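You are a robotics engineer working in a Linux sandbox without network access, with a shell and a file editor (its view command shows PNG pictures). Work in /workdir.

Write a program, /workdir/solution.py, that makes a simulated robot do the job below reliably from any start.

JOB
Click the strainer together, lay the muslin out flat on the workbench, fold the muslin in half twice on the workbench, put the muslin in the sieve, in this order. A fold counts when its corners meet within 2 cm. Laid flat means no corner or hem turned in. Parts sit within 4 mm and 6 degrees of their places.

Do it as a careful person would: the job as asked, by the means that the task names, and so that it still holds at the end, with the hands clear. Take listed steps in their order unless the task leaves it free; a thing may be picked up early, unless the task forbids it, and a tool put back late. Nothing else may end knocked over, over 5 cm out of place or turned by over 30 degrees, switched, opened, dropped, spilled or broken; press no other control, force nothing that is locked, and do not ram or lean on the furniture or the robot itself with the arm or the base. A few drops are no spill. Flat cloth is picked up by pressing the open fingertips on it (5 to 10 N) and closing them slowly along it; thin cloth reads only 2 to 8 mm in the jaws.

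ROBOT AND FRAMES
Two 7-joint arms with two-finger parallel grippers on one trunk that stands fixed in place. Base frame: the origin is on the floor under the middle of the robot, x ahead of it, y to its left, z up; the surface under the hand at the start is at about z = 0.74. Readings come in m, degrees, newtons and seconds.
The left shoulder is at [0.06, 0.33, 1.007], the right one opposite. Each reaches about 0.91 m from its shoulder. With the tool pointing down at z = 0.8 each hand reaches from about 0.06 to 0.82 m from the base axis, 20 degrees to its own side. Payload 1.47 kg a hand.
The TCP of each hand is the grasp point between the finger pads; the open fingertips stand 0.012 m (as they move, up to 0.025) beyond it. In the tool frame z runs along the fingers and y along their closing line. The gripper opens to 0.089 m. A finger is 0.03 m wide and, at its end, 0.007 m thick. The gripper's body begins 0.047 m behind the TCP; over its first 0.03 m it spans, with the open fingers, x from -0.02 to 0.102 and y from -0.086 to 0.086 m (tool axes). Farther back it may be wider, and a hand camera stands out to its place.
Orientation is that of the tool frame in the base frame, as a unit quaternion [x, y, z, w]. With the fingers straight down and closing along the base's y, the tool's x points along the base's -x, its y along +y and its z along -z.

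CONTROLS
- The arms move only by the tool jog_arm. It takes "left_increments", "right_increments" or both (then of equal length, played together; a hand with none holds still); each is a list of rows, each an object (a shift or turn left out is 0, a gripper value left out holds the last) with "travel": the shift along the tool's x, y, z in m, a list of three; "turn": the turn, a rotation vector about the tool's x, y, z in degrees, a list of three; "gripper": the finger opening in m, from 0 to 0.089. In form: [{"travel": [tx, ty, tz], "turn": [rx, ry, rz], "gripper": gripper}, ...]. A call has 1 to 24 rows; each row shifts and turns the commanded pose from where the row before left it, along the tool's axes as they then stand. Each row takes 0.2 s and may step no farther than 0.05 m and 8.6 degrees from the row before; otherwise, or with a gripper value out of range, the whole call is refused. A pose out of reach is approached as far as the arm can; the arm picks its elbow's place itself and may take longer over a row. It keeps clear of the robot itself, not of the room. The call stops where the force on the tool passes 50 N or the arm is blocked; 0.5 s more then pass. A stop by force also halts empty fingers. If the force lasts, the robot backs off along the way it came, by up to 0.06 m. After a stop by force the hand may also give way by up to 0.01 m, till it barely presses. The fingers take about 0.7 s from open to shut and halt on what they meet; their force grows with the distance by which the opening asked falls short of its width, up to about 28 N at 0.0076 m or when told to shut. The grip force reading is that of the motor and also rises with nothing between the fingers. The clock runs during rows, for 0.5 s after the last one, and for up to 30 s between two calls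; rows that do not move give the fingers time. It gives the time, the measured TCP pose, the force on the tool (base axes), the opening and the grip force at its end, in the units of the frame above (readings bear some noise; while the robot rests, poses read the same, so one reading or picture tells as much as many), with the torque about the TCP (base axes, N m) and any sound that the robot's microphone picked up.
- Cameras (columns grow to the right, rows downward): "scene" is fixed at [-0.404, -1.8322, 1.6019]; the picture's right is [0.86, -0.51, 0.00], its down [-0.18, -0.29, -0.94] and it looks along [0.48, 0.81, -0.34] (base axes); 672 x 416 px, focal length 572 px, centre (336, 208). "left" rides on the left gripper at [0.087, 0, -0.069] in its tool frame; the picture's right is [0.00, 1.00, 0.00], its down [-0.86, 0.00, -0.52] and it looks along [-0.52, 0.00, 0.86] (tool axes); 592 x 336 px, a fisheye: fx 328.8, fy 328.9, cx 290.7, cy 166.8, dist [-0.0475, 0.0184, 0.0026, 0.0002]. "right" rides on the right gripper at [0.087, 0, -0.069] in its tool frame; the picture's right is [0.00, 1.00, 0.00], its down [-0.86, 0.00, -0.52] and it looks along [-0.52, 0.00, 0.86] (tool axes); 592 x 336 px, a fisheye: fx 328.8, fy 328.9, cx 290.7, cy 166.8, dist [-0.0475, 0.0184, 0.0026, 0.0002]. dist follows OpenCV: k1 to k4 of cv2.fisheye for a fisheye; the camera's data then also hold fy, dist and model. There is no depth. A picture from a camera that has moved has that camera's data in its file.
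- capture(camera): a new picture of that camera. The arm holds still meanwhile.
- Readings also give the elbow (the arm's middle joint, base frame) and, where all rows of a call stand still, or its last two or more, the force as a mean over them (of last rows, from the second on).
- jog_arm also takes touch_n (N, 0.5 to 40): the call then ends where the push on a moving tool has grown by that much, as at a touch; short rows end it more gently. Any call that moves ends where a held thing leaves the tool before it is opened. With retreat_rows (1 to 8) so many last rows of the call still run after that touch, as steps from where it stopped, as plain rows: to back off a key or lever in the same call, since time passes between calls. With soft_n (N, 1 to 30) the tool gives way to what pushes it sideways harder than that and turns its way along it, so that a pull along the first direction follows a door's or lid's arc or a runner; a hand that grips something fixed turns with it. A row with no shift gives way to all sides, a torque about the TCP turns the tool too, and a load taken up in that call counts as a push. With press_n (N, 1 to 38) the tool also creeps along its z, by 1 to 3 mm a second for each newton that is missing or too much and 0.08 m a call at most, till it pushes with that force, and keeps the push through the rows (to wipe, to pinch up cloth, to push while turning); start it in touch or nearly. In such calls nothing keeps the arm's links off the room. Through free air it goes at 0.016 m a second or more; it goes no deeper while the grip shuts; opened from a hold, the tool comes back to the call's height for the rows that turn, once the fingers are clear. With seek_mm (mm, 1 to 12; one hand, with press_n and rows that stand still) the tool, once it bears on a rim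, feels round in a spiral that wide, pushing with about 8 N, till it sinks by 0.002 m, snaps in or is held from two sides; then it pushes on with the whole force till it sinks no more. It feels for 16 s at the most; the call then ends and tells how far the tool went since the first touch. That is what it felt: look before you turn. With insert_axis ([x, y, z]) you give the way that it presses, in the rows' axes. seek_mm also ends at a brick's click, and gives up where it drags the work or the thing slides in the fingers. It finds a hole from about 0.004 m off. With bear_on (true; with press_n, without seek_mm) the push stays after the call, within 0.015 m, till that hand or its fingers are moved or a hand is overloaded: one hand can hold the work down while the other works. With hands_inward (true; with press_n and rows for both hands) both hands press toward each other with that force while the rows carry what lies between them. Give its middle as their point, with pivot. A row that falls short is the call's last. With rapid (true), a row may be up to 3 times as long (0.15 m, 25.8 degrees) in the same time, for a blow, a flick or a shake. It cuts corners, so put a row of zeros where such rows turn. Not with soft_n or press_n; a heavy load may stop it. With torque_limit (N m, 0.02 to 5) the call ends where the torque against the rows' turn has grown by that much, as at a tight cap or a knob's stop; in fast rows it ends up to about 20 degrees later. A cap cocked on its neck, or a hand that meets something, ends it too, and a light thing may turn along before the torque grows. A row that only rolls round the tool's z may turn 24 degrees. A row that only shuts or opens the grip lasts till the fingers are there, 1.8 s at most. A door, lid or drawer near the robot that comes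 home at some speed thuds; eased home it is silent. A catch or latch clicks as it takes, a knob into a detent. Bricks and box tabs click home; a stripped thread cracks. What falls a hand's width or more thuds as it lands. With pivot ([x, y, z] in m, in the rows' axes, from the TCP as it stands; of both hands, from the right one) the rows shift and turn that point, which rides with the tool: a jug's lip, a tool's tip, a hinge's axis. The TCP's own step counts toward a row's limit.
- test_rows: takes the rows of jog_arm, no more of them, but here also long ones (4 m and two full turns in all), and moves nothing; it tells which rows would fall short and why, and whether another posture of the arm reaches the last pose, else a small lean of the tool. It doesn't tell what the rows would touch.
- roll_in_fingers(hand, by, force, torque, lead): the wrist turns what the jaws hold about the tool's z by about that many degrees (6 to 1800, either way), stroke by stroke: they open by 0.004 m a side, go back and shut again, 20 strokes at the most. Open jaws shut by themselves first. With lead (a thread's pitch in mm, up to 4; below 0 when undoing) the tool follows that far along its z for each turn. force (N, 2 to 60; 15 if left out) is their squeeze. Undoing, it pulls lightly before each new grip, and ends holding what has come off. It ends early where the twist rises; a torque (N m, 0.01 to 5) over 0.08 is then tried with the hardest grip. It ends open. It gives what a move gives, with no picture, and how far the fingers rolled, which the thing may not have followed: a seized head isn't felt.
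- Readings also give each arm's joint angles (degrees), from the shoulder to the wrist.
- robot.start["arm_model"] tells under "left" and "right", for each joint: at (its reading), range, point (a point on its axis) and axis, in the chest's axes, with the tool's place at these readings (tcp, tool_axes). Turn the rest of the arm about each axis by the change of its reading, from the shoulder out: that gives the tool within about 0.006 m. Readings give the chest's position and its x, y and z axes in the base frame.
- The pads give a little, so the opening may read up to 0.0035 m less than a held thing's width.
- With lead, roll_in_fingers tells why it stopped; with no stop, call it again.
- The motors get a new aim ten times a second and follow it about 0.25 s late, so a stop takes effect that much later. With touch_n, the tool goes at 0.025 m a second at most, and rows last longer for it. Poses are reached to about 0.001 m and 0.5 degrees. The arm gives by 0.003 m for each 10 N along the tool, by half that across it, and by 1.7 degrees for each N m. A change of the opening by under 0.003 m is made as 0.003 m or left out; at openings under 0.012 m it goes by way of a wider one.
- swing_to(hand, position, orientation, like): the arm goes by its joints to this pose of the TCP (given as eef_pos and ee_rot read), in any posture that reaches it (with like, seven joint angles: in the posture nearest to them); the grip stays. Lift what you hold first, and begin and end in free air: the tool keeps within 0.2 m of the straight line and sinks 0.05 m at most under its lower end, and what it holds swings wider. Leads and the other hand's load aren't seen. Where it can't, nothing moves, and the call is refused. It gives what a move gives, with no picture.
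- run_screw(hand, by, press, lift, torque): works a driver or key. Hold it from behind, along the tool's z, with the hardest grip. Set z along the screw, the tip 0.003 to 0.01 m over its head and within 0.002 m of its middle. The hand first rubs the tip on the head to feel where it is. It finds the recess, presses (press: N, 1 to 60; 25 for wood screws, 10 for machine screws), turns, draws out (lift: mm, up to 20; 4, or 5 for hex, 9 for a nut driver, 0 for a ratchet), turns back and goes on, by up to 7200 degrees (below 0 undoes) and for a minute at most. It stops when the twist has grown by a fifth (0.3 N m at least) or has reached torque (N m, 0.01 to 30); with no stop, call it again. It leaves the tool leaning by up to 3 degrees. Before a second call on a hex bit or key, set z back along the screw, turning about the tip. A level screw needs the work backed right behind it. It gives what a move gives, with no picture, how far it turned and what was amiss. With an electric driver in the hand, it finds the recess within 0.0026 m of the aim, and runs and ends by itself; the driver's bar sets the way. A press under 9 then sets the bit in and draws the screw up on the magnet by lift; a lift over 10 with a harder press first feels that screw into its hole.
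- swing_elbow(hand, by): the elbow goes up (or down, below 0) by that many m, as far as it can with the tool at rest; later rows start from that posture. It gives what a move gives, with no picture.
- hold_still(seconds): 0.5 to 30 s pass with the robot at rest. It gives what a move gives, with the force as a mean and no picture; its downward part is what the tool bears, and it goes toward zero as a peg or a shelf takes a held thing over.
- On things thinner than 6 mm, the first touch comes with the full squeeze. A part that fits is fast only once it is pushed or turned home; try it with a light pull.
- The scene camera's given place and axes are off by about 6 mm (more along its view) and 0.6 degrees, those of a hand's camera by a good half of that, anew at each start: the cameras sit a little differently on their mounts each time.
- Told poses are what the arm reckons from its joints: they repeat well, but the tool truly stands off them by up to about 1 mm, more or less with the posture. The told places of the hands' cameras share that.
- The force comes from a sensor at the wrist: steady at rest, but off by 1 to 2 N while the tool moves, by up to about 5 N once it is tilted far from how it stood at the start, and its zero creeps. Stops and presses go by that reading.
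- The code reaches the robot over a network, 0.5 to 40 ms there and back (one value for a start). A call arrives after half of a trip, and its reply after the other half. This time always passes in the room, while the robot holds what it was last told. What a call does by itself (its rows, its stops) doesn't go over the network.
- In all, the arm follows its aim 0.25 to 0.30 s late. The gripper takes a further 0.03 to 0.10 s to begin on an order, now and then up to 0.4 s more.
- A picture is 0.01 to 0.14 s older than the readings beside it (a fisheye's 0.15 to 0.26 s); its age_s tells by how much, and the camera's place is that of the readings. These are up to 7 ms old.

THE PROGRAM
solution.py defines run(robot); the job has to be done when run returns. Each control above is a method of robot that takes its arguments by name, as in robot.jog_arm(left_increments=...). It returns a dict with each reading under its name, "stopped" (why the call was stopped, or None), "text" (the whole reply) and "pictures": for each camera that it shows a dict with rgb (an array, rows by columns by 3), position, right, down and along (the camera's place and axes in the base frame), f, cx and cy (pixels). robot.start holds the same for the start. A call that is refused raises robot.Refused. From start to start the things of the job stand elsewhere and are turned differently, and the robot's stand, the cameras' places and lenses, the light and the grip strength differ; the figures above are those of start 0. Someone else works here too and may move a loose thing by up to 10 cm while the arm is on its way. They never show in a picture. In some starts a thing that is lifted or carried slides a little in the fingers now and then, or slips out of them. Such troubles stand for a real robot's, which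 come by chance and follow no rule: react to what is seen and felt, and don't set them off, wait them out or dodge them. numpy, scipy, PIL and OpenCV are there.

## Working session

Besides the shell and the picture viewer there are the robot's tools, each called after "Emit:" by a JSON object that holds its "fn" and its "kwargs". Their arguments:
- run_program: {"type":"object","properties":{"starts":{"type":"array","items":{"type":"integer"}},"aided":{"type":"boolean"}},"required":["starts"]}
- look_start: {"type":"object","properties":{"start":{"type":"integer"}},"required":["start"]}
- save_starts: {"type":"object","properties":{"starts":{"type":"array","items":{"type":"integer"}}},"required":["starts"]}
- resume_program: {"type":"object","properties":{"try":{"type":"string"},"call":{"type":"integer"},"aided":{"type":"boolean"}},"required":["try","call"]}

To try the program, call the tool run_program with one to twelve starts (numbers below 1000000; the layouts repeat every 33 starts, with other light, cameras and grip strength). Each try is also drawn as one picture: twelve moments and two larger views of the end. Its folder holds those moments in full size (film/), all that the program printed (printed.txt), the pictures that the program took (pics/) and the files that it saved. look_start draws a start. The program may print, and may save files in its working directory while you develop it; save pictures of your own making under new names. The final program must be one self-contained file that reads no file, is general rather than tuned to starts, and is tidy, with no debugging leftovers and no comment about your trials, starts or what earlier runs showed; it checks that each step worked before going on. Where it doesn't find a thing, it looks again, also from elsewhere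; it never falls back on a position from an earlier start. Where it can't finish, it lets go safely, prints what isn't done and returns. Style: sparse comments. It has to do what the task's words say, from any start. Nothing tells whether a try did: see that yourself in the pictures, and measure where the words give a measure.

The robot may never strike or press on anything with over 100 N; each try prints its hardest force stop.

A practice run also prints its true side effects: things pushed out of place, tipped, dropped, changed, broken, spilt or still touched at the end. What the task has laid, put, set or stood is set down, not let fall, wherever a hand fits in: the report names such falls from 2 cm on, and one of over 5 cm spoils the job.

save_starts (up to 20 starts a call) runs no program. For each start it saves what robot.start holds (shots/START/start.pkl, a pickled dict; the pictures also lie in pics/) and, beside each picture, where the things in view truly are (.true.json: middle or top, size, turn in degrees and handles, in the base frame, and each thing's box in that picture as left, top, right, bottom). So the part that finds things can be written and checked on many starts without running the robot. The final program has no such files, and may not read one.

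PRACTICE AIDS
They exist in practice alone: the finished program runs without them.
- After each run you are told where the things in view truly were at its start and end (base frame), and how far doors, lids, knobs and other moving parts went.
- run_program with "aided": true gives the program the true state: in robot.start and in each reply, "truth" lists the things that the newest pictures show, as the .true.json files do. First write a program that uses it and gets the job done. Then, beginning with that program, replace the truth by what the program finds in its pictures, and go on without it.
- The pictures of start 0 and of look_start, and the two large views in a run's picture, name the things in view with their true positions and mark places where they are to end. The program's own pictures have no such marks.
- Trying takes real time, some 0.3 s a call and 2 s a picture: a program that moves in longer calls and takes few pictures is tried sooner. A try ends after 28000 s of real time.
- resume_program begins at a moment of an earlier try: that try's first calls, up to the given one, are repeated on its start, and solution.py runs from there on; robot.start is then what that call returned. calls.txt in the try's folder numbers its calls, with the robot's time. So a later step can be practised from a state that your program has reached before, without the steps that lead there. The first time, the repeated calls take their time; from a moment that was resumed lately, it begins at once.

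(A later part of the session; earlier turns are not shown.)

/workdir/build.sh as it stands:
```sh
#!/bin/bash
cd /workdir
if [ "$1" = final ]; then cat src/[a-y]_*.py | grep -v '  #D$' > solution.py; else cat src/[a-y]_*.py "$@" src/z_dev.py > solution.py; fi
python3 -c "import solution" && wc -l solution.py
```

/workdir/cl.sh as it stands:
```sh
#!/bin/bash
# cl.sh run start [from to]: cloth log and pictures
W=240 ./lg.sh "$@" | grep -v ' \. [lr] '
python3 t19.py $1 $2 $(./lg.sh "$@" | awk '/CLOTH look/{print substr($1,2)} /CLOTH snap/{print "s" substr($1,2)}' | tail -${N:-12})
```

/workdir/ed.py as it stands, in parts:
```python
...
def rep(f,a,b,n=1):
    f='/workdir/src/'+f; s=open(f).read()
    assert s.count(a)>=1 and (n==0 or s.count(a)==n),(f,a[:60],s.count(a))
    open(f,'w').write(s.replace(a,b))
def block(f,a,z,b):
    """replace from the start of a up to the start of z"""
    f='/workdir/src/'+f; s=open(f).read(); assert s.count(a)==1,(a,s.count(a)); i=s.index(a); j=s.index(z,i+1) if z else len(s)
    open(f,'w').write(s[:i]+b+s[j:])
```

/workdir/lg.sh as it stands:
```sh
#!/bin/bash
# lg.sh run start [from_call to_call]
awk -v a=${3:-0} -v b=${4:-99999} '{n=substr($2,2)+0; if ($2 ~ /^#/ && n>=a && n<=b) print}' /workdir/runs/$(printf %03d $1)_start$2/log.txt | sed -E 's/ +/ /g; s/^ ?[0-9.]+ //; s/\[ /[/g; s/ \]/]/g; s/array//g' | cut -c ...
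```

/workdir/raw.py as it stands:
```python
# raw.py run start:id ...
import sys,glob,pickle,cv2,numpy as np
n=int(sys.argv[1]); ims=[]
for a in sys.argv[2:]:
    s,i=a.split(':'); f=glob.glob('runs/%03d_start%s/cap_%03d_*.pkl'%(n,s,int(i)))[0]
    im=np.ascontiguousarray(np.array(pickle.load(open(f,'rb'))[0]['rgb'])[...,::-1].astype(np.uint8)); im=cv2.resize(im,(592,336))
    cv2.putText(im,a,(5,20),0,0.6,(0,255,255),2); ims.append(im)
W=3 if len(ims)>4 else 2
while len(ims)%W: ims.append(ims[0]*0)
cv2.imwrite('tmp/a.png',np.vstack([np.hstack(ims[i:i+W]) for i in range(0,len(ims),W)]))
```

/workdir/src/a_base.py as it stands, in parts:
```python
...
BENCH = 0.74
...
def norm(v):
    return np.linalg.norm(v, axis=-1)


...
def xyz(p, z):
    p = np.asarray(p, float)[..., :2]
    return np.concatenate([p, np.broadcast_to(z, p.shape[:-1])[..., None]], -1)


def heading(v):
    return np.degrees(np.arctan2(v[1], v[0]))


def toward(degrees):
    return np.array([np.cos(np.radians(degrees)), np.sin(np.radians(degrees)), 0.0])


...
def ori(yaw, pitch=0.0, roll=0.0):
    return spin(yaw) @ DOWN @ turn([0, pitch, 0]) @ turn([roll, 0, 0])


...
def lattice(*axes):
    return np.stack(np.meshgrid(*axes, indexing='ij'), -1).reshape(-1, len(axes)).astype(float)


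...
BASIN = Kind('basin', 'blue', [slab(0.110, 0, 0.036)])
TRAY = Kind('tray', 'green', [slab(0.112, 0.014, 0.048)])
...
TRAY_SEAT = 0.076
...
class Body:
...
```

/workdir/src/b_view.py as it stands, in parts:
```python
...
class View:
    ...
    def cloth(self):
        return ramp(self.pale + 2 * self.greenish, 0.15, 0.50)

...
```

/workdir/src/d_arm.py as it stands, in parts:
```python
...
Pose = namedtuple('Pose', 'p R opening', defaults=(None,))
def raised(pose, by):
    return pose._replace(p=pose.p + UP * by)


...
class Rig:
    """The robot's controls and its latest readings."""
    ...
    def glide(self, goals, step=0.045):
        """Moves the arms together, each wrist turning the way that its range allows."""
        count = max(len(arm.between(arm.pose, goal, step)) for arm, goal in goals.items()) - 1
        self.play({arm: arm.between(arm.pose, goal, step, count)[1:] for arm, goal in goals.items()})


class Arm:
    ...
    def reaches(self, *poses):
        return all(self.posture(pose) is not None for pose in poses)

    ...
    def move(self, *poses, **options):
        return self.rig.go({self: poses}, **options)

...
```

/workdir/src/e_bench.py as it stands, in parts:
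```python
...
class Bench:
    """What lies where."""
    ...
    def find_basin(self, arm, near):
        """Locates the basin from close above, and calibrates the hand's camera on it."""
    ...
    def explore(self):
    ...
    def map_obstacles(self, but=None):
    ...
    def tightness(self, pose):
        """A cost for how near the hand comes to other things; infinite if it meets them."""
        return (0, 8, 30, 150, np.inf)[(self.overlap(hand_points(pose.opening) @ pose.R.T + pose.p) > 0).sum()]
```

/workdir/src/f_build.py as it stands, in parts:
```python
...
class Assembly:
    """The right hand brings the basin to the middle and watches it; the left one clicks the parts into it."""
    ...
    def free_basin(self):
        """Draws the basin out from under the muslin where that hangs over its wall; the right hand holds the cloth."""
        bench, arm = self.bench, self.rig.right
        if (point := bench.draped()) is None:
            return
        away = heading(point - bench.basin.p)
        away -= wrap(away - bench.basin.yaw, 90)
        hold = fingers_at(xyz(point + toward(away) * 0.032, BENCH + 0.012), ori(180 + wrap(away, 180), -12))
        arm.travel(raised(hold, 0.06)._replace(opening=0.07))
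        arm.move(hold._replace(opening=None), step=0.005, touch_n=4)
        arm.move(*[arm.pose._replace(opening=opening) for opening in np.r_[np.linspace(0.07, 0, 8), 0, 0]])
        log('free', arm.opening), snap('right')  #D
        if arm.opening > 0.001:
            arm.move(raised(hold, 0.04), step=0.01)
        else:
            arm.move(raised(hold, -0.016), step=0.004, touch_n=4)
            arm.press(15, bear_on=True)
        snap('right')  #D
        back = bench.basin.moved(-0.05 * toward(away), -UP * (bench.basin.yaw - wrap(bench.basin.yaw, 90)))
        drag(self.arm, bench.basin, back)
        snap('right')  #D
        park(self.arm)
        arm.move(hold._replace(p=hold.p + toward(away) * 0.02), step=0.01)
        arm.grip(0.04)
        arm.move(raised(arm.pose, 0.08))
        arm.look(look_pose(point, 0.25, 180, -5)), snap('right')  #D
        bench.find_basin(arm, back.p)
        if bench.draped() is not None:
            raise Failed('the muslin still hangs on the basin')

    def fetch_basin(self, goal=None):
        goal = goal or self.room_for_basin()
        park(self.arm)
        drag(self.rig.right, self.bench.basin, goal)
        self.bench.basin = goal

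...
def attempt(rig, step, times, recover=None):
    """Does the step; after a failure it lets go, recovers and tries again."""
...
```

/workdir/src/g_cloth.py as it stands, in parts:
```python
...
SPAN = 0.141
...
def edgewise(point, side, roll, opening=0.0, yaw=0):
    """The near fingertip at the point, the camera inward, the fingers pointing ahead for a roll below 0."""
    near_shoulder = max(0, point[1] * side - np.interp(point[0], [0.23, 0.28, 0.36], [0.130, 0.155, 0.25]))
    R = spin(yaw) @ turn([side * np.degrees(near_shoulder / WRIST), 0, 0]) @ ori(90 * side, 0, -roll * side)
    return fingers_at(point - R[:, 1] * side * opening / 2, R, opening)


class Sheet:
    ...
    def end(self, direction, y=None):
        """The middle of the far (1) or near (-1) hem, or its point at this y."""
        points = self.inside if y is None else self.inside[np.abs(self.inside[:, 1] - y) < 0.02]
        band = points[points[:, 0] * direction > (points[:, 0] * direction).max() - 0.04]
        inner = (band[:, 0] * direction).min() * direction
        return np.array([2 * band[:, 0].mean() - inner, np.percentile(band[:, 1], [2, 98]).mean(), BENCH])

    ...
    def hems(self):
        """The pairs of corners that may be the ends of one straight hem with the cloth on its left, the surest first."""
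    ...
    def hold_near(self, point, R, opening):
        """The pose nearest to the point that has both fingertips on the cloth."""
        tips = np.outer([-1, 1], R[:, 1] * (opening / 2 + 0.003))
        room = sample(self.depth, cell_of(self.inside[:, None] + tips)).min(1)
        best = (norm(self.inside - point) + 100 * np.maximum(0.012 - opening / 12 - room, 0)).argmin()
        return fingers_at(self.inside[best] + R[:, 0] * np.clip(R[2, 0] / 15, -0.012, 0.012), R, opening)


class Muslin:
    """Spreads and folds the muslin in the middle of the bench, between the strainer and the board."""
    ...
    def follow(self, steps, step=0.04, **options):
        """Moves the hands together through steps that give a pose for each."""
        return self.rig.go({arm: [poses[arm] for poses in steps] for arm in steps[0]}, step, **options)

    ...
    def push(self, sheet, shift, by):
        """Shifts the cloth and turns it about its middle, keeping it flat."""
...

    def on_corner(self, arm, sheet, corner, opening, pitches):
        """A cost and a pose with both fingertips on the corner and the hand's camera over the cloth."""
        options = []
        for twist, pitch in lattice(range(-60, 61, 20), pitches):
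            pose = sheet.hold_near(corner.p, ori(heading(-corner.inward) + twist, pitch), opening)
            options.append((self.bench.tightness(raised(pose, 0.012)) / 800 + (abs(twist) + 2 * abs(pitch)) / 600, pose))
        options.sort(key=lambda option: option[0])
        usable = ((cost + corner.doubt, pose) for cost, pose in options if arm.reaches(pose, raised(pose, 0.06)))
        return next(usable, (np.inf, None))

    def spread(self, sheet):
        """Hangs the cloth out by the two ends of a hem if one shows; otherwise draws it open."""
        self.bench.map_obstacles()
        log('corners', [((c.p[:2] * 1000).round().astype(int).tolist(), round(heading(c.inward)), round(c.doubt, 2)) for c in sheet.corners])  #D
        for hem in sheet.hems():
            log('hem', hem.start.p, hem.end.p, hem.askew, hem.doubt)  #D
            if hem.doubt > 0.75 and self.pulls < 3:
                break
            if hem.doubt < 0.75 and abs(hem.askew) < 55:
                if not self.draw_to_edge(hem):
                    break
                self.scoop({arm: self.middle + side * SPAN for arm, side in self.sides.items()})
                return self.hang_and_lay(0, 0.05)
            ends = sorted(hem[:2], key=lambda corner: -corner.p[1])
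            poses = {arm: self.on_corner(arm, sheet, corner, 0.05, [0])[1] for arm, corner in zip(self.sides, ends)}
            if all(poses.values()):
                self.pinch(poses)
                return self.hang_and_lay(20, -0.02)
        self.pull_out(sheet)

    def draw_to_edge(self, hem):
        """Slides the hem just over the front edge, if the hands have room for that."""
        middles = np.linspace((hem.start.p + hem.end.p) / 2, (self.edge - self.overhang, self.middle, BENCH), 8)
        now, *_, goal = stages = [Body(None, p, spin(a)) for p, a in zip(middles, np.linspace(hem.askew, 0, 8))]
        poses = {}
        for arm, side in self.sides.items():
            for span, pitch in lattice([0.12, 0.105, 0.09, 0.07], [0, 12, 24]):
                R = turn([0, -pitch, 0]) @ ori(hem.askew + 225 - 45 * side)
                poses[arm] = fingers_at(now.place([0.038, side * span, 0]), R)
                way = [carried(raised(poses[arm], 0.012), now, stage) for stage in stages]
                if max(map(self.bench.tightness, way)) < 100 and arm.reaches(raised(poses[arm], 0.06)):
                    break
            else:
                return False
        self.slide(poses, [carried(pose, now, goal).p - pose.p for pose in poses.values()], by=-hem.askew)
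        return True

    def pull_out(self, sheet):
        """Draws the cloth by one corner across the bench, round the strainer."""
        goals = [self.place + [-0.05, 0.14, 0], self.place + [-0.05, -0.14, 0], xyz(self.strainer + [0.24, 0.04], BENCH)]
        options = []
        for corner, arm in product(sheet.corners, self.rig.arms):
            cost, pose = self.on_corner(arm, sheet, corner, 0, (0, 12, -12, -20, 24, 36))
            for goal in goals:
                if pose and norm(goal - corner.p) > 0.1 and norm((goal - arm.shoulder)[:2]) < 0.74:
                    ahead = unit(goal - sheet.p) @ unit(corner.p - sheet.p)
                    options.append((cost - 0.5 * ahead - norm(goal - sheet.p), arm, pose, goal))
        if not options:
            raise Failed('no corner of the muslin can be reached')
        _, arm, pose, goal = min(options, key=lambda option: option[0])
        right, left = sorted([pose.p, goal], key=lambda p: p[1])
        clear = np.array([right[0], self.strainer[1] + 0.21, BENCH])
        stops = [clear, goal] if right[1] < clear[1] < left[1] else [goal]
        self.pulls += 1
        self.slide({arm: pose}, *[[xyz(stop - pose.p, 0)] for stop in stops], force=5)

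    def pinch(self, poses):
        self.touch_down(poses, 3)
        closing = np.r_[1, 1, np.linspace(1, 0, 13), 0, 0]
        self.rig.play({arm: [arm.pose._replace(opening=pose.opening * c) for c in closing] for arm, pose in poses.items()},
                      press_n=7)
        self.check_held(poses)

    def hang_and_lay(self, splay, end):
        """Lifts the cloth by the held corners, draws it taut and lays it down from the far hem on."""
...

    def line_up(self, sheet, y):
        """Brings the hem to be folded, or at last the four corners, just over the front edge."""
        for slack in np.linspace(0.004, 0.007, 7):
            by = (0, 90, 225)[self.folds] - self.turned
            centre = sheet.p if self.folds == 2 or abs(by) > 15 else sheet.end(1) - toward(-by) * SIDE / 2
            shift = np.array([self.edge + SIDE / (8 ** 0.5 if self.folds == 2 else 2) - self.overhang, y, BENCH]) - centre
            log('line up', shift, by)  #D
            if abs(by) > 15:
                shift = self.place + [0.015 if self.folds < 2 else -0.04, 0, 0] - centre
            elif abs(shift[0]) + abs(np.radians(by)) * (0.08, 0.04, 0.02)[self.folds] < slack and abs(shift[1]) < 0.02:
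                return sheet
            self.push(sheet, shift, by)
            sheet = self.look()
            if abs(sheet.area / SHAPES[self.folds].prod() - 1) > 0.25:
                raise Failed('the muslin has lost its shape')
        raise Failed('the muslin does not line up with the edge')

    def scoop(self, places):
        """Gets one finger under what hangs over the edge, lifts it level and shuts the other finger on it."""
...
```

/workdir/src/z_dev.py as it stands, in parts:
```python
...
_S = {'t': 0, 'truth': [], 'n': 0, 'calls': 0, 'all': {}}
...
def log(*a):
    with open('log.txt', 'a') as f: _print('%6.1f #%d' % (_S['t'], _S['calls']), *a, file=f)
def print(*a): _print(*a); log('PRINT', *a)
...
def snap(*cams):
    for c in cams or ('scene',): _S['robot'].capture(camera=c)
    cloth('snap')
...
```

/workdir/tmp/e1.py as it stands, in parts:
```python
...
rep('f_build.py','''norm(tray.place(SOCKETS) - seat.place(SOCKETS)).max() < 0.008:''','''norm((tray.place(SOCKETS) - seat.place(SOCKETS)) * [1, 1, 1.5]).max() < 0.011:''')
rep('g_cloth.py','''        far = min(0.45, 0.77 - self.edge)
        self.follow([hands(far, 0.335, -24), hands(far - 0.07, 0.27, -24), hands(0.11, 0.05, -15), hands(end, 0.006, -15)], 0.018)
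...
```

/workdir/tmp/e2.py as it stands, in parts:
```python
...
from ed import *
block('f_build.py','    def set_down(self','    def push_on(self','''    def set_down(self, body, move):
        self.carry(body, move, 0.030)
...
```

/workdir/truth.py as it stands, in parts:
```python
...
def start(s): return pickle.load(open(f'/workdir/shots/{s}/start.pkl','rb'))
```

View /workdir/tmp/a.png

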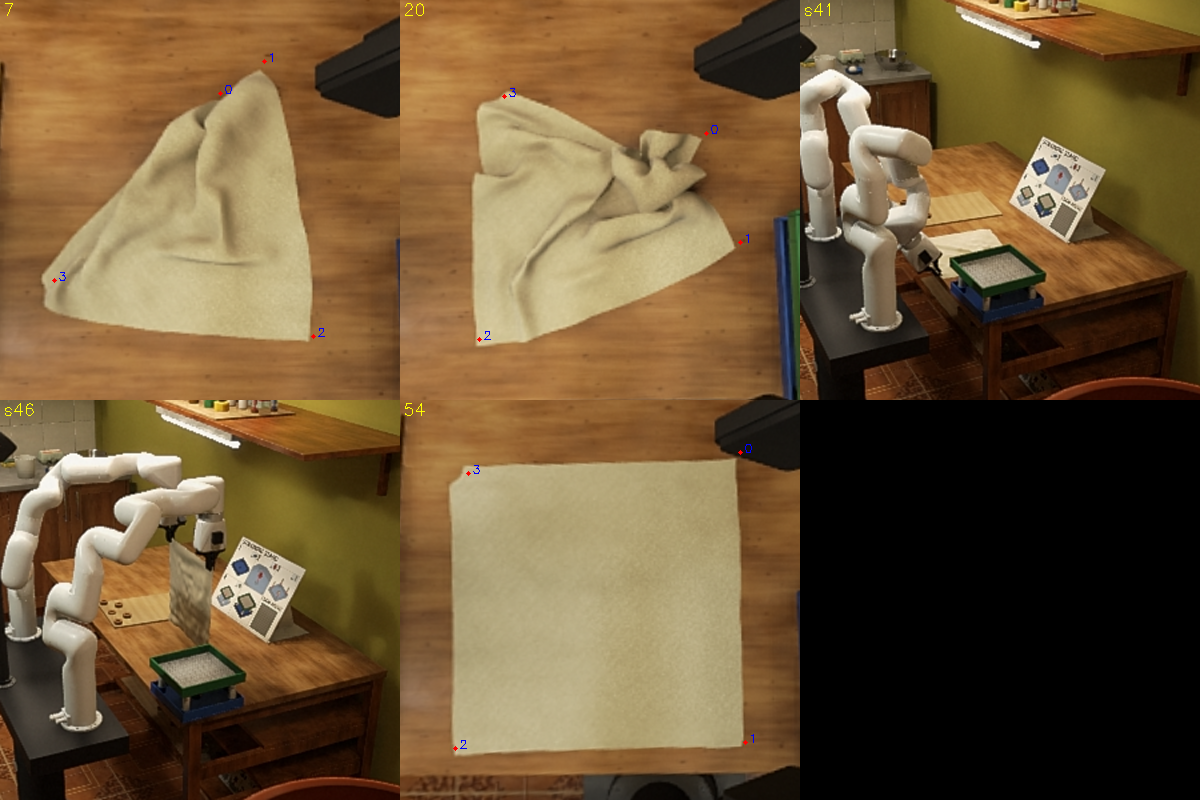

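```bash
cd /workdir && W=200 ./lg.sh 88 1092 74 84; python3 - <<'E'
from ed import *
block('g_cloth.py', "    def on_corner(self", "    def draw_to_edge(self", '''    def spread(self, sheet):
        """Hangs the cloth out by the two ends of a hem if one shows; otherwise draws it open."""
        self.bench.map_obstacles()
        log('corners', [((c.p[:2] * 1000).round().astype(int).tolist(), round(heading(c.inward)), round(c.doubt, 2)) for c in sheet.corners])  #D
        [log('hem', hem.start.p, hem.end.p, round(hem.askew), round(hem.doubt, 2)) for hem in sheet.hems()[:3]]  #D
        hem = next((hem for hem in sheet.hems() if hem.doubt < 0.45 + 0.1 * self.pulls), None)
        shift = self.place + [0.02, 0, 0] - sheet.inside.mean(0)
        if hem and abs(hem.askew) < 50 and self.draw_to_edge(hem):
            self.scoop({arm: self.middle + side * SPAN for arm, side in self.sides.items()})
            self.hang_and_lay()
        elif hem and abs(hem.askew) > 20 and norm(shift) < 0.2:
            self.push(sheet, shift, np.clip(-1.1 * hem.askew, -110, 110))
        else:
            self.pull_out(sheet)

''')
rep('g_cloth.py', '''    def pull_out(self, sheet):''', '''    def on_corner(self, arm, sheet, corner):
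        """A cost and a pose with the shut fingertips on the corner and the hand's camera over the cloth."""
        options = []
        for twist, pitch in lattice(range(-60, 61, 20), (0, 12, -12, -20, 24, 36)):
            pose = sheet.hold_near(corner.p, ori(heading(-corner.inward) + twist, pitch), 0)
            options.append((self.bench.tightness(raised(pose, 0.012)) / 800 + (abs(twist) + 2 * abs(pitch)) / 600, pose))
        options.sort(key=lambda option: option[0])
        usable = ((cost + corner.doubt, pose) for cost, pose in options if arm.reaches(pose, raised(pose, 0.06)))
        return next(usable, (np.inf, None))

    def pull_out(self, sheet):''')
rep('g_cloth.py', "self.on_corner(arm, sheet, corner, 0, (0, 12, -12, -20, 24, 36))", "self.on_corner(arm, sheet, corner)")
block('g_cloth.py', "    def pinch(self", "    def line_up(self", '''    def hang_and_lay(self):
        """Lifts the cloth by the held corners, draws it taut and lays it down from the far hem on."""
        rig = self.rig

        def hands(x, z, roll=0, opening=0.0):
            points = {arm: (self.edge + x, self.middle + side * half, BENCH + z) for arm, side in self.sides.items()}
            return {arm: edgewise(points[arm], side, roll)._replace(opening=opening) for arm, side in self.sides.items()}

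        self.pulls = 0
        half = SPAN
        self.follow([{arm: Pose(arm.p + [0.03, 0, 0.04], arm.R) for arm in rig.arms}], 0.02)
        rig.glide(hands(0.20, 0.17), 0.025)
        rig.glide(hands(0.25, 0.35), 0.025)
        half = 0.16
        self.follow([hands(0.25, 0.35)], 0.0015, touch_n=2)
        half = (rig.left.p[1] - rig.right.p[1]) / 2 - 0.003
        log('taut', half), snap()  #D
        far = min(0.45, 0.77 - self.edge)
        way = [hands(far, 0.335, -24), hands(far - 0.07, 0.27, -24), hands(0.11, 0.05, -15), hands(0.05, 0.006, -15)]
        try:
            self.follow(way, 0.018)
        except Failed:
            # Cloth that hangs from one hand is still laid out rather than dropped in a heap.
            self.follow([poses for poses in way[:-1] if poses[rig.left].p[2] < rig.left.p[2] - 0.02] + way[-1:], 0.018)
        self.follow([hands(0.05, 0.006, -15, 0.04)] * 4 + [hands(0.03, 0.02, -15, 0.04), hands(0.03, 0.08, 0, 0.04)], 0.015)

''')
rep('f_build.py', '''        arm.move(hold._replace(p=hold.p + toward(away) * 0.02), step=0.01)
''', '''        # Laid down sideways, the cloth does not come to lie on its own corner.
        arm.move(*[Pose(hold.p + toward(away) * 0.02 + [0, y, z], hold.R) for y, z in ((-0.03, 0.005), (-0.07, 0))], step=0.01)
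''')
E
grep -n "def draw_to_edge" -A3 src/g_cloth.py; cat ed.py
cat > x11.py <<'E'
def run(robot):
    rig = Rig(robot); b = Bench(rig)
    for arm in rig.right, rig.left: attempt(rig, arm.unwind, 2)
    b.explore()
    a = Assembly(rig, b)
    attempt(rig, a.free_basin, 4, lambda: b.find_basin(rig.right, b.basin.p))
    m = Muslin(rig, b)
    attempt(rig, lambda: a.fetch_basin(Body(BASIN, xyz(m.strainer, BENCH), np.eye(3))), 3, lambda: b.find_basin(rig.right, b.basin.p))
    b.tray = Body(TRAY, xyz(m.strainer, BENCH + TRAY_SEAT), np.eye(3))
    class Done(Exception): pass
    def stop(*a): raise Done()
    m.line_up = stop
    try:
        for _ in range(7): attempt(rig, m.advance, 3)
    except Done: print('FLAT after', _S['N'])
E
./build.sh x11.py
```

```text
#75 CHECK basin [0.427 -0.274 0.758] err [-0.3 0.1 0.] tilt 0/0 yaw -0.3 m 0.92 [1.1238 -0.2143 2.439 0.2112 0.1136 0.0262]
#75 draped 0 0
#76 . l [0.3602 0.4288 0.9997] [10 -35 -23 141 -14 72 -5] F [0.0, -0.2, 0.1] g 0.0888 0.1 
#77 . r [0.4302 -0.3819 0.8747] [-49 -13 41 144 11 47 -19] F [0.0, 0.2, 0.2] g 0.0888 0.0 
#79 before drag [-0.341 0.2625 0.] 0.759493670886076
#80 . r [0.4301 -0.382 0.8099] [-50 -2 42 148 3 33 -12] F [0.0, 0.1, 0.3] g 0.0363 0.1 
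#81 . r [0.4298 -0.3817 0.7929] [-50 2 42 149 -2 30 -8] F [-0.6, -0.2, 2.2] g 0.0363 0.0 {'touch_n': 6}
#81 PRINT trying again: the fingers met the basin
#82 . r [0.4299 -0.3817 0.7929] [-50 2 42 148 -3 30 -7] F [0.3, -0.7, 0.3] g 0.0501 0.0 
#83 . r [0.4297 -0.3811 0.8731] [-47 -13 39 145 11 46 -18] F [0.4, 0.1, 0.1] g 0.0501 0.0 
#84 . r [0.339 -0.2754 1.0933] [-27 -74 22 151 31 71 -17] F [0.2, 0.2, 0.0] g 0.0888 0.0 
254:    def draw_to_edge(self, hem):
255-        """Slides the hem just over the front edge, if the hands have room for that."""
256-        middles = np.linspace((hem.start.p + hem.end.p) / 2, (self.edge - self.overhang, self.middle, BENCH), 8)
257-        now, *_, goal = stages = [Body(None, p, spin(a)) for p, a in zip(middles, np.linspace(hem.askew, 0, 8))]
import sys
def rep(f,a,b,n=1):
    f='/workdir/src/'+f; s=open(f).read()
    assert s.count(a)>=1 and (n==0 or s.count(a)==n),(f,a[:60],s.count(a))
    open(f,'w').write(s.replace(a,b))
def block(f,a,z,b):
    """replace from the start of a up to the start of z"""
    f='/workdir/src/'+f; s=open(f).read(); assert s.count(a)==1,(a,s.count(a)); i=s.index(a); j=s.index(z,i+1) if z else len(s)
    open(f,'w').write(s[:i]+b+s[j:])
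1967 solution.py
```

```bash
cd /workdir && W=200 ./lg.sh 88 1092 84 104 | grep -v " \. "; grep -v "^ *[0-9.]* #" runs/088_start1092/log.txt | head; sed -n 80,82p runs/088_start1092/calls.txt; python3 raw.py 88 1092:79 1092:86 1059:79 1092:99
```

```text
#95 CHECK basin [0.429 -0.239 0.758] err [-0.5 0.3 0.] tilt 0/0 yaw -0.4 m 0.91 [1.1499 -1.0084 2.5944 0.0852 0.0837 0.0758]
#99 before drag [-0.0907 0.5789 0.] 0.7530864197530864
80 131.4 s jog_arm
81 133.1 s jog_arm
82 134.1 s jog_arm
```

Emit:
{"fn": "run_program", "kwargs": {"starts": [1141,1042,1108,1125,1092,1174,1191,1207], "aided": true}}

```text
start 1141: the program ran to its end; ended at 320 s after 184 calls; force stops 0; side effects: none; picture: runs/091_start1141/film.png
truly, at the start (base frame, m): catch basin middle [0.48, -0.321, 0.758], turned -89.0 degrees; mesh tray middle [0.645, 0.272, 0.773], turned -98.0 degrees; drain plug middle [0.361, 0.417, 0.757], turned -50.0 degrees; stand leg middle [0.444, 0.417, 0.79], turned -126.0 degrees; stand leg middle [0.453, 0.331, 0.79], turned 116.0 degrees; stand leg middle [0.442, 0.167, 0.781], turned -161.0 degrees; stand leg middle [0.4, 0.255, 0.79], turned -88.0 degrees; muslin middle [0.711, -0.337, 0.761], its own corners [[0.803, -0.274, 0.741], [0.767, -0.387, 0.741], [0.716, -0.485, 0.761], [0.59, -0.268, 0.756]], 33% lying open; workbench top [0.73, 0.25, 0.74], turned -90.0 degrees; sieve top [0.645, 0.272, 0.767], turned -98.0 degrees; strainer board middle [0.562, 0.322, 0.751], turned -93.0 degrees
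truly, at the end (base frame, m): catch basin middle [0.433, -0.385, 0.758], turned -90.0 degrees; mesh tray middle [0.654, 0.281, 0.773], turned -95.0 degrees; drain plug middle [0.361, 0.417, 0.757], turned -50.0 degrees; stand leg middle [0.444, 0.417, 0.79], turned -126.0 degrees; stand leg middle [0.453, 0.331, 0.79], turned 116.0 degrees; stand leg middle [0.47, 0.186, 0.751], turned 96.0 degrees; stand leg middle [0.4, 0.255, 0.79], turned -88.0 degrees; muslin middle [0.555, -0.006, 0.741], its own corners [[0.724, 0.154, 0.741], [0.715, -0.169, 0.741], [0.381, -0.17, 0.741], [0.389, 0.165, 0.741]], 99% lying open; workbench top [0.73, 0.25, 0.74], turned -90.0 degrees; sieve top [0.654, 0.281, 0.767], turned -95.0 degrees; strainer board middle [0.562, 0.322, 0.751], turned -93.0 degrees
trying again: the muslin is not in the fingers
FLAT after 3

start 1042: the program ran to its end; ended at 466 s after 273 calls; force stops 0; side effects: none; picture: runs/091_start1042/film.png
truly, at the start (base frame, m): catch basin middle [0.48, -0.321, 0.758], turned -89.0 degrees; mesh tray middle [0.645, 0.272, 0.773], turned -98.0 degrees; drain plug middle [0.361, 0.417, 0.757], turned -50.0 degrees; stand leg middle [0.444, 0.417, 0.79], turned -126.0 degrees; stand leg middle [0.453, 0.331, 0.79], turned 116.0 degrees; stand leg middle [0.442, 0.167, 0.781], turned -161.0 degrees; stand leg middle [0.4, 0.255, 0.79], turned -88.0 degrees; muslin middle [0.711, -0.337, 0.761], its own corners [[0.803, -0.274, 0.741], [0.767, -0.387, 0.741], [0.716, -0.485, 0.761], [0.59, -0.268, 0.756]], 33% lying open; workbench top [0.73, 0.25, 0.74], turned -90.0 degrees; sieve top [0.645, 0.272, 0.767], turned -98.0 degrees; strainer board middle [0.562, 0.322, 0.751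], turned -93.0 degrees
truly, at the end (base frame, m): catch basin middle [0.434, -0.383, 0.758], turned -90.0 degrees; mesh tray middle [0.645, 0.272, 0.773], turned -98.0 degrees; drain plug middle [0.361, 0.417, 0.757], turned -50.0 degrees; stand leg middle [0.444, 0.417, 0.79], turned -126.0 degrees; stand leg middle [0.453, 0.331, 0.79], turned 116.0 degrees; stand leg middle [0.527, 0.172, 0.751], turned 65.0 degrees; stand leg middle [0.4, 0.255, 0.79], turned -88.0 degrees; muslin middle [0.5, -0.065, 0.748], its own corners [[0.694, -0.049, 0.741], [0.546, -0.137, 0.741], [0.301, -0.082, 0.703], [0.57, 0.03, 0.741]], 35% lying open; sieve top [0.645, 0.272, 0.767], turned -98.0 degrees; strainer board middle [0.562, 0.322, 0.751], turned -93.0 degrees; strainer leaflet middle [0.899, -0.042, 0.873], turned -90.0 degrees
trying again: the muslin is not in the fingers
trying again: the muslin is not in the fingers

start 1108: the program ran to its end; ended at 367 s after 205 calls; force stops 0; side effects: none; picture: runs/091_start1108/film.png
truly, at the start (base frame, m): catch basin middle [0.48, -0.321, 0.758], turned -89.0 degrees; mesh tray middle [0.645, 0.272, 0.773], turned -98.0 degrees; drain plug middle [0.361, 0.417, 0.757], turned -50.0 degrees; stand leg middle [0.444, 0.417, 0.79], turned -126.0 degrees; stand leg middle [0.453, 0.331, 0.79], turned 116.0 degrees; stand leg middle [0.442, 0.167, 0.781], turned -161.0 degrees; stand leg middle [0.4, 0.255, 0.79], turned -88.0 degrees; muslin middle [0.711, -0.337, 0.761], its own corners [[0.803, -0.274, 0.741], [0.767, -0.387, 0.741], [0.716, -0.485, 0.761], [0.59, -0.268, 0.756]], 33% lying open; workbench top [0.73, 0.25, 0.74], turned -90.0 degrees; sieve top [0.645, 0.272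, 0.767], turned -98.0 degrees; strainer board middle [0.562, 0.322, 0.751], turned -93.0 degrees
truly, at the end (base frame, m): catch basin middle [0.431, -0.384, 0.758], turned -90.0 degrees; mesh tray middle [0.645, 0.272, 0.773], turned -98.0 degrees; drain plug middle [0.361, 0.417, 0.757], turned -50.0 degrees; stand leg middle [0.444, 0.417, 0.79], turned -126.0 degrees; stand leg middle [0.453, 0.331, 0.79], turned 116.0 degrees; stand leg middle [0.442, 0.167, 0.781], turned -161.0 degrees; stand leg middle [0.4, 0.255, 0.79], turned -88.0 degrees; muslin middle [0.549, -0.005, 0.746], its own corners [[0.445, 0.151, 0.741], [0.668, 0.133, 0.741], [0.653, -0.199, 0.741], [0.365, -0.087, 0.743]], 70% lying open; sieve top [0.645, 0.272, 0.767], turned -98.0 degrees; strainer leaflet middle [0.899, -0.042, 0.873], turned -90.0 degrees; strainer board middle [0.562, 0.322, 0.751], turned -93.0 degrees
trying again: the muslin is not in the fingers

start 1125: the program ran to its end; ended at 346 s after 189 calls; force stops 0; side effects: none; picture: runs/091_start1125/film.png
truly, at the start (base frame, m): catch basin middle [0.479, -0.273, 0.758], turned -87.0 degrees; mesh tray middle [0.651, 0.402, 0.773], turned 78.0 degrees; drain plug middle [0.355, 0.357, 0.757], turned -61.0 degrees; stand leg middle [0.456, 0.464, 0.79], turned 0.0 degrees; stand leg middle [0.359, 0.22, 0.781], turned 165.0 degrees; stand leg middle [0.51, 0.236, 0.79], turned 153.0 degrees; stand leg middle [0.356, 0.44, 0.751], turned -93.0 degrees; muslin middle [0.71, -0.287, 0.761], its own corners [[0.803, -0.225, 0.741], [0.767, -0.337, 0.741], [0.716, -0.436, 0.758], [0.587, -0.213, 0.766]], 34% lying open; workbench top [0.73, 0.3, 0.74], turned -90.0 degrees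; sieve top [0.651, 0.402, 0.767], turned 78.0 degrees; strainer board middle [0.576, 0.352, 0.751], turned -94.0 degrees
truly, at the end (base frame, m): catch basin middle [0.432, -0.361, 0.758], turned -90.0 degrees; mesh tray middle [0.651, 0.402, 0.773], turned 78.0 degrees; drain plug middle [0.355, 0.357, 0.757], turned -61.0 degrees; stand leg middle [0.456, 0.464, 0.79], turned 0.0 degrees; stand leg middle [0.359, 0.22, 0.781], turned 165.0 degrees; stand leg middle [0.51, 0.236, 0.79], turned 153.0 degrees; stand leg middle [0.356, 0.44, 0.751], turned -93.0 degrees; muslin middle [0.53, -0.002, 0.741], its own corners [[0.69, 0.158, 0.757], [0.689, -0.165, 0.741], [0.36, -0.168, 0.741], [0.365, 0.166, 0.741]], 98% lying open; workbench top [0.73, 0.3, 0.74], turned -90.0 degrees; sieve top [0.651, 0.402, 0.767], turned 78.0 degrees; strainer board middle [0.576, 0.352, 0.751], turned -94.0 degrees
trying again: the right hand fell short
FLAT after 5

start 1092: the program ran to its end; ended at 235 s after 136 calls; force stops 0; side effects: none; picture: runs/091_start1092/film.png
truly, at the start (base frame, m): catch basin middle [0.479, -0.273, 0.758], turned -87.0 degrees; mesh tray middle [0.652, 0.402, 0.773], turned 78.0 degrees; drain plug middle [0.355, 0.357, 0.757], turned -61.0 degrees; stand leg middle [0.457, 0.464, 0.79], turned 0.0 degrees; stand leg middle [0.359, 0.22, 0.781], turned 165.0 degrees; stand leg middle [0.51, 0.236, 0.79], turned 153.0 degrees; stand leg middle [0.357, 0.439, 0.751], turned -93.0 degrees; muslin middle [0.71, -0.287, 0.761], its own corners [[0.803, -0.225, 0.741], [0.767, -0.337, 0.741], [0.716, -0.437, 0.758], [0.587, -0.214, 0.766]], 34% lying open; workbench top [0.73, 0.3, 0.74], turned -90.0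 degrees; sieve top [0.652, 0.402, 0.767], turned 78.0 degrees; strainer board middle [0.576, 0.352, 0.751], turned -94.0 degrees
truly, at the end (base frame, m): catch basin middle [0.433, -0.361, 0.758], turned -90.0 degrees; mesh tray middle [0.652, 0.402, 0.773], turned 78.0 degrees; drain plug middle [0.355, 0.357, 0.757], turned -61.0 degrees; stand leg middle [0.457, 0.464, 0.79], turned 0.0 degrees; stand leg middle [0.359, 0.22, 0.781], turned 165.0 degrees; stand leg middle [0.51, 0.236, 0.79], turned 153.0 degrees; stand leg middle [0.357, 0.439, 0.751], turned -93.0 degrees; muslin middle [0.537, 0.004, 0.741], its own corners [[0.705, 0.17, 0.741], [0.697, -0.158, 0.741], [0.366, -0.163, 0.741], [0.369, 0.171, 0.744]], 98% lying open; workbench top [0.73, 0.3, 0.74], turned -90.0 degrees; sieve top [0.652, 0.402, 0.767], turned 78.0 degrees; strainer board middle [0.576, 0.352, 0.751], turned -94.0 degrees
FLAT after 2

start 1174: the program ran to its end; ended at 410 s after 236 calls; force stops 1, the hardest at 50 N; side effects: none; picture: runs/091_start1174/film.png
truly, at the start (base frame, m): catch basin middle [0.48, -0.321, 0.758], turned -89.0 degrees; mesh tray middle [0.645, 0.272, 0.773], turned -98.0 degrees; drain plug middle [0.361, 0.417, 0.757], turned -50.0 degrees; stand leg middle [0.444, 0.417, 0.79], turned -126.0 degrees; stand leg middle [0.453, 0.331, 0.79], turned 116.0 degrees; stand leg middle [0.442, 0.167, 0.781], turned -161.0 degrees; stand leg middle [0.4, 0.255, 0.79], turned -88.0 degrees; muslin middle [0.711, -0.337, 0.761], its own corners [[0.803, -0.274, 0.741], [0.767, -0.387, 0.741], [0.716, -0.485, 0.761], [0.59, -0.268, 0.756]], 33% lying open; workbench top [0.73, 0.25, 0.74], turned -90.0 degrees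; sieve top [0.645, 0.272, 0.767], turned -98.0 degrees; strainer board middle [0.562, 0.322, 0.751], turned -93.0 degrees
truly, at the end (base frame, m): catch basin middle [0.432, -0.384, 0.758], turned -90.0 degrees; mesh tray middle [0.645, 0.272, 0.773], turned -98.0 degrees; drain plug middle [0.361, 0.417, 0.757], turned -50.0 degrees; stand leg middle [0.444, 0.417, 0.79], turned -126.0 degrees; stand leg middle [0.453, 0.331, 0.79], turned 116.0 degrees; stand leg middle [0.417, 0.138, 0.751], turned -91.0 degrees; stand leg middle [0.4, 0.255, 0.79], turned -88.0 degrees; muslin middle [0.51, -0.053, 0.746], its own corners [[0.532, 0.144, 0.741], [0.652, -0.052, 0.741], [0.539, -0.274, 0.741], [0.337, -0.102, 0.741]], 68% lying open; workbench top [0.73, 0.25, 0.74], turned -90.0 degrees; sieve top [0.645, 0.272, 0.767], turned -98.0 degrees; strainer board middle [0.562, 0.322, 0.751], turned -93.0 degrees
trying again: the right hand fell short
trying again: the fingers did not come down on the muslin
trying again: the muslin is not in the fingers
EXC AssertionError()

start 1191: the program ran to its end; ended at 231 s after 136 calls; force stops 0; side effects: none; picture: runs/091_start1191/film.png
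truly, at the start (base frame, m): catch basin middle [0.479, -0.273, 0.758], turned -87.0 degrees; mesh tray middle [0.651, 0.402, 0.773], turned 78.0 degrees; drain plug middle [0.355, 0.357, 0.757], turned -61.0 degrees; stand leg middle [0.456, 0.464, 0.79], turned 0.0 degrees; stand leg middle [0.359, 0.22, 0.781], turned 165.0 degrees; stand leg middle [0.51, 0.236, 0.79], turned 153.0 degrees; stand leg middle [0.356, 0.44, 0.751], turned -93.0 degrees; muslin middle [0.71, -0.287, 0.761], its own corners [[0.803, -0.225, 0.741], [0.767, -0.337, 0.741], [0.716, -0.436, 0.758], [0.587, -0.213, 0.766]], 34% lying open; workbench top [0.73, 0.3, 0.74], turned -90.0 degrees; sieve top [0.651, 0.402, 0.767], turned 78.0 degrees; strainer board middle [0.576, 0.352, 0.751], turned -94.0 degrees
truly, at the end (base frame, m): catch basin middle [0.434, -0.361, 0.758], turned -90.0 degrees; mesh tray middle [0.651, 0.402, 0.773], turned 78.0 degrees; drain plug middle [0.355, 0.357, 0.757], turned -61.0 degrees; stand leg middle [0.456, 0.464, 0.79], turned 0.0 degrees; stand leg middle [0.359, 0.22, 0.781], turned 165.0 degrees; stand leg middle [0.51, 0.236, 0.79], turned 153.0 degrees; stand leg middle [0.356, 0.44, 0.751], turned -93.0 degrees; muslin middle [0.532, 0.005, 0.741], its own corners [[0.691, 0.178, 0.741], [0.698, -0.152, 0.741], [0.367, -0.168, 0.741], [0.362, 0.162, 0.748]], 99% lying open; workbench top [0.73, 0.3, 0.74], turned -90.0 degrees; sieve top [0.651, 0.402, 0.767], turned 78.0 degrees; strainer board middle [0.576, 0.352, 0.751], turned -94.0 degrees
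FLAT after 2

start 1207: the program ran to its end; ended at 485 s after 272 calls; force stops 0; side effects: none; picture: runs/091_start1207/film.png
truly, at the start (base frame, m): catch basin middle [0.48, -0.321, 0.758], turned -89.0 degrees; mesh tray middle [0.645, 0.272, 0.773], turned -98.0 degrees; drain plug middle [0.361, 0.417, 0.757], turned -50.0 degrees; stand leg middle [0.444, 0.417, 0.79], turned -126.0 degrees; stand leg middle [0.453, 0.331, 0.79], turned 116.0 degrees; stand leg middle [0.442, 0.167, 0.781], turned -161.0 degrees; stand leg middle [0.4, 0.255, 0.79], turned -88.0 degrees; muslin middle [0.711, -0.337, 0.761], its own corners [[0.803, -0.274, 0.741], [0.767, -0.387, 0.741], [0.716, -0.485, 0.761], [0.59, -0.268, 0.756]], 33% lying open; workbench top [0.73, 0.25, 0.74], turned -90.0 degrees; sieve top [0.645, 0.272, 0.767], turned -98.0 degrees; strainer board middle [0.562, 0.322, 0.751], turned -93.0 degrees
truly, at the end (base frame, m): catch basin middle [0.432, -0.384, 0.758], turned -90.0 degrees; mesh tray middle [0.653, 0.279, 0.773], turned -95.0 degrees; drain plug middle [0.361, 0.417, 0.757], turned -50.0 degrees; stand leg middle [0.444, 0.417, 0.79], turned -126.0 degrees; stand leg middle [0.453, 0.331, 0.79], turned 116.0 degrees; stand leg middle [0.455, 0.187, 0.751], turned 93.0 degrees; stand leg middle [0.4, 0.255, 0.79], turned -88.0 degrees; muslin middle [0.57, -0.037, 0.745], its own corners [[0.751, -0.121, 0.741], [0.425, -0.11, 0.741], [0.367, 0.029, 0.741], [0.686, 0.137, 0.741]], 69% lying open; workbench top [0.73, 0.25, 0.74], turned -90.0 degrees; sieve top [0.653, 0.279, 0.767], turned -95.0 degrees; strainer leaflet middle [0.899, -0.042, 0.873], turned -90.0 degrees; strainer board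 middle [0.562, 0.322, 0.751], turned -93.0 degrees
trying again: the muslin is not in the fingers
```

```bash
cd /workdir; ./cl.sh 91 1042 90 | sed 's/ top.*//; s/ 0.74\]/]/g' | grep -v "STATE\|corners"
```

```text
#90 CLOTH look [0.719 -0.377] [0.256 0.189] yaw 33.7 area 0.284 [29. 30. 66. 40.] [[804, -272, 741], [773, -393, 741], [707, -516, 739], [588, -348, 742]]
#90 hem [0.796 -0.262] [0.59 -0.35] -67 1.74
#90 hem [0.708 -0.498] [0.796 -0.262] 160 1.79
#90 hem [0.652 -0.498] [0.814 -0.368] 129 2.21
#103 CLOTH look [0.593 -0.011] [0.335 0.253] yaw -87.8 area 0.601 [5. 98. 14. 22.] [[723, -25, 741], [706, -145, 741], [486, -183, 741], [465, 151, 742]]
#103 hem [0.466 0.15] [0.49 -0.182] 4 0.17
#103 hem [0.49 -0.182] [0.72 -0.15] 98 1.51
#103 hem [0.72 -0.024] [0.466 0.15] -124 1.6
#117 CLOTH before scoop [[637, 74, 741], [586, -150, 741], [322, -166, 740], [332, 163, 742]]
#124 CLOTH snap [[637, 74, 741], [586, -150, 741], [327, -164, 755], [332, 164, 742]]
#124 PRINT trying again: the muslin is not in the fingers
#134 CLOTH look [0.484 0.001] [0.33 0.3] yaw -90.0 area 0.705 [0. 85. 0. 52.] [[637, 74, 741], [586, -150, 741], [320, -166, 740], [326, 164, 741]]
#145 CLOTH look [0.504 -0.01] [0.35 0.33] yaw 77.8 area 0.843 [75. 28. 45. 24.] [[694, 79, 741], [648, -136, 741], [320, -151, 740], [376, 172, 742]]
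#156 CLOTH look [0.558 0.] [0.333 0.322] yaw 82.6 area 0.802 [59. 1. 57. 4.] [[733, 79, 741], [702, -122, 741], [376, -145, 741], [425, 160, 741]]
#156 hem [0.424 0.184] [0.378 -0.144] -8 0.26
#156 hem [0.378 -0.144] [0.7 -0.122] 94 0.22
#156 hem [0.73 0.08] [0.424 0.184] -109 0.37
#170 CLOTH before scoop [[670, 113, 741], [651, -143, 741], [321, -170, 740], [336, 146, 742]]
#177 CLOTH snap [[670, 113, 741], [651, -143, 741], [325, -171, 757], [336, 146, 742]]
#177 PRINT trying again: the muslin is not in the fingers
#187 CLOTH look [0.501 -0.011] [0.334 0.322] yaw 0.0 area 0.869 [0. 3. 36. 36.] [[670, 113, 741], [651, -143, 741], [320, -172, 740], [336, 146, 742]]
#198 CLOTH look [0.531 -0.015] [0.317 0.316] yaw 84.0 area 0.814 [41. 7. 16. 22.] [[705, 108, 741], [678, -146, 741], [355, -150, 741], [395, 139, 742]]
#198 hem [0.396 0.138] [0.358 -0.148] -8 0.28
#198 hem [0.702 0.108] [0.396 0.138] -96 0.25
#198 hem [0.358 -0.148] [0.676 -0.144] 91 0.31
#212 CLOTH before scoop [[658, 165, 741], [649, -161, 741], [318, -151, 740], [323, 147, 741]]
#219 CLOTH snap [[657, 165, 741], [649, -161, 741], [324, -152, 759], [329, 145, 756]]
#223 taut 0.15585
#224 CLOTH snap [[594, 155, 766], [584, -161, 773], [581, -170, 1107], [581, 164, 1101]]
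#232 CLOTH look [0.57 0.03] [0.404 0.4] yaw 0.0 area 1.070 [2. 67. 75. 16.] [[701, 163, 741], [697, -165, 741], [365, -170, 741], [369, 162, 741]]
#232 hem [0.37 0.16] [0.368 -0.168] 0 0.15
#232 hem [0.368 -0.168] [0.696 -0.164] 91 0.15
#232 hem [0.696 -0.164] [0.748 0.16] 171 0.47
#246 CLOTH before scoop [[660, 163, 741], [651, -165, 741], [322, -166, 740], [329, 166, 741]]
#253 CLOTH snap [[659, 163, 741], [651, -165, 741], [325, -165, 757], [333, 166, 745]]
#257 taut 0.1434
#258 CLOTH snap [[599, 153, 758], [584, -166, 770], [581, -169, 1104], [581, 171, 1093]]
#266 CLOTH look [0.552 -0.108] [0.373 0.172] yaw -3.2 area 0.380 [14. 105. 50. 9.] [[736, -30, 741], [678, -198, 741], [361, -170, 743], [628, -22, 741]]
#266 hem [0.362 -0.168] [0.676 -0.198] 85 0.34
#266 hem [0.628 -0.026] [0.362 -0.168] -62 1.45
#266 hem [0.362 -0.168] [0.702 -0.154] 92 1.74
#273 END wall 691 cpu 11
```

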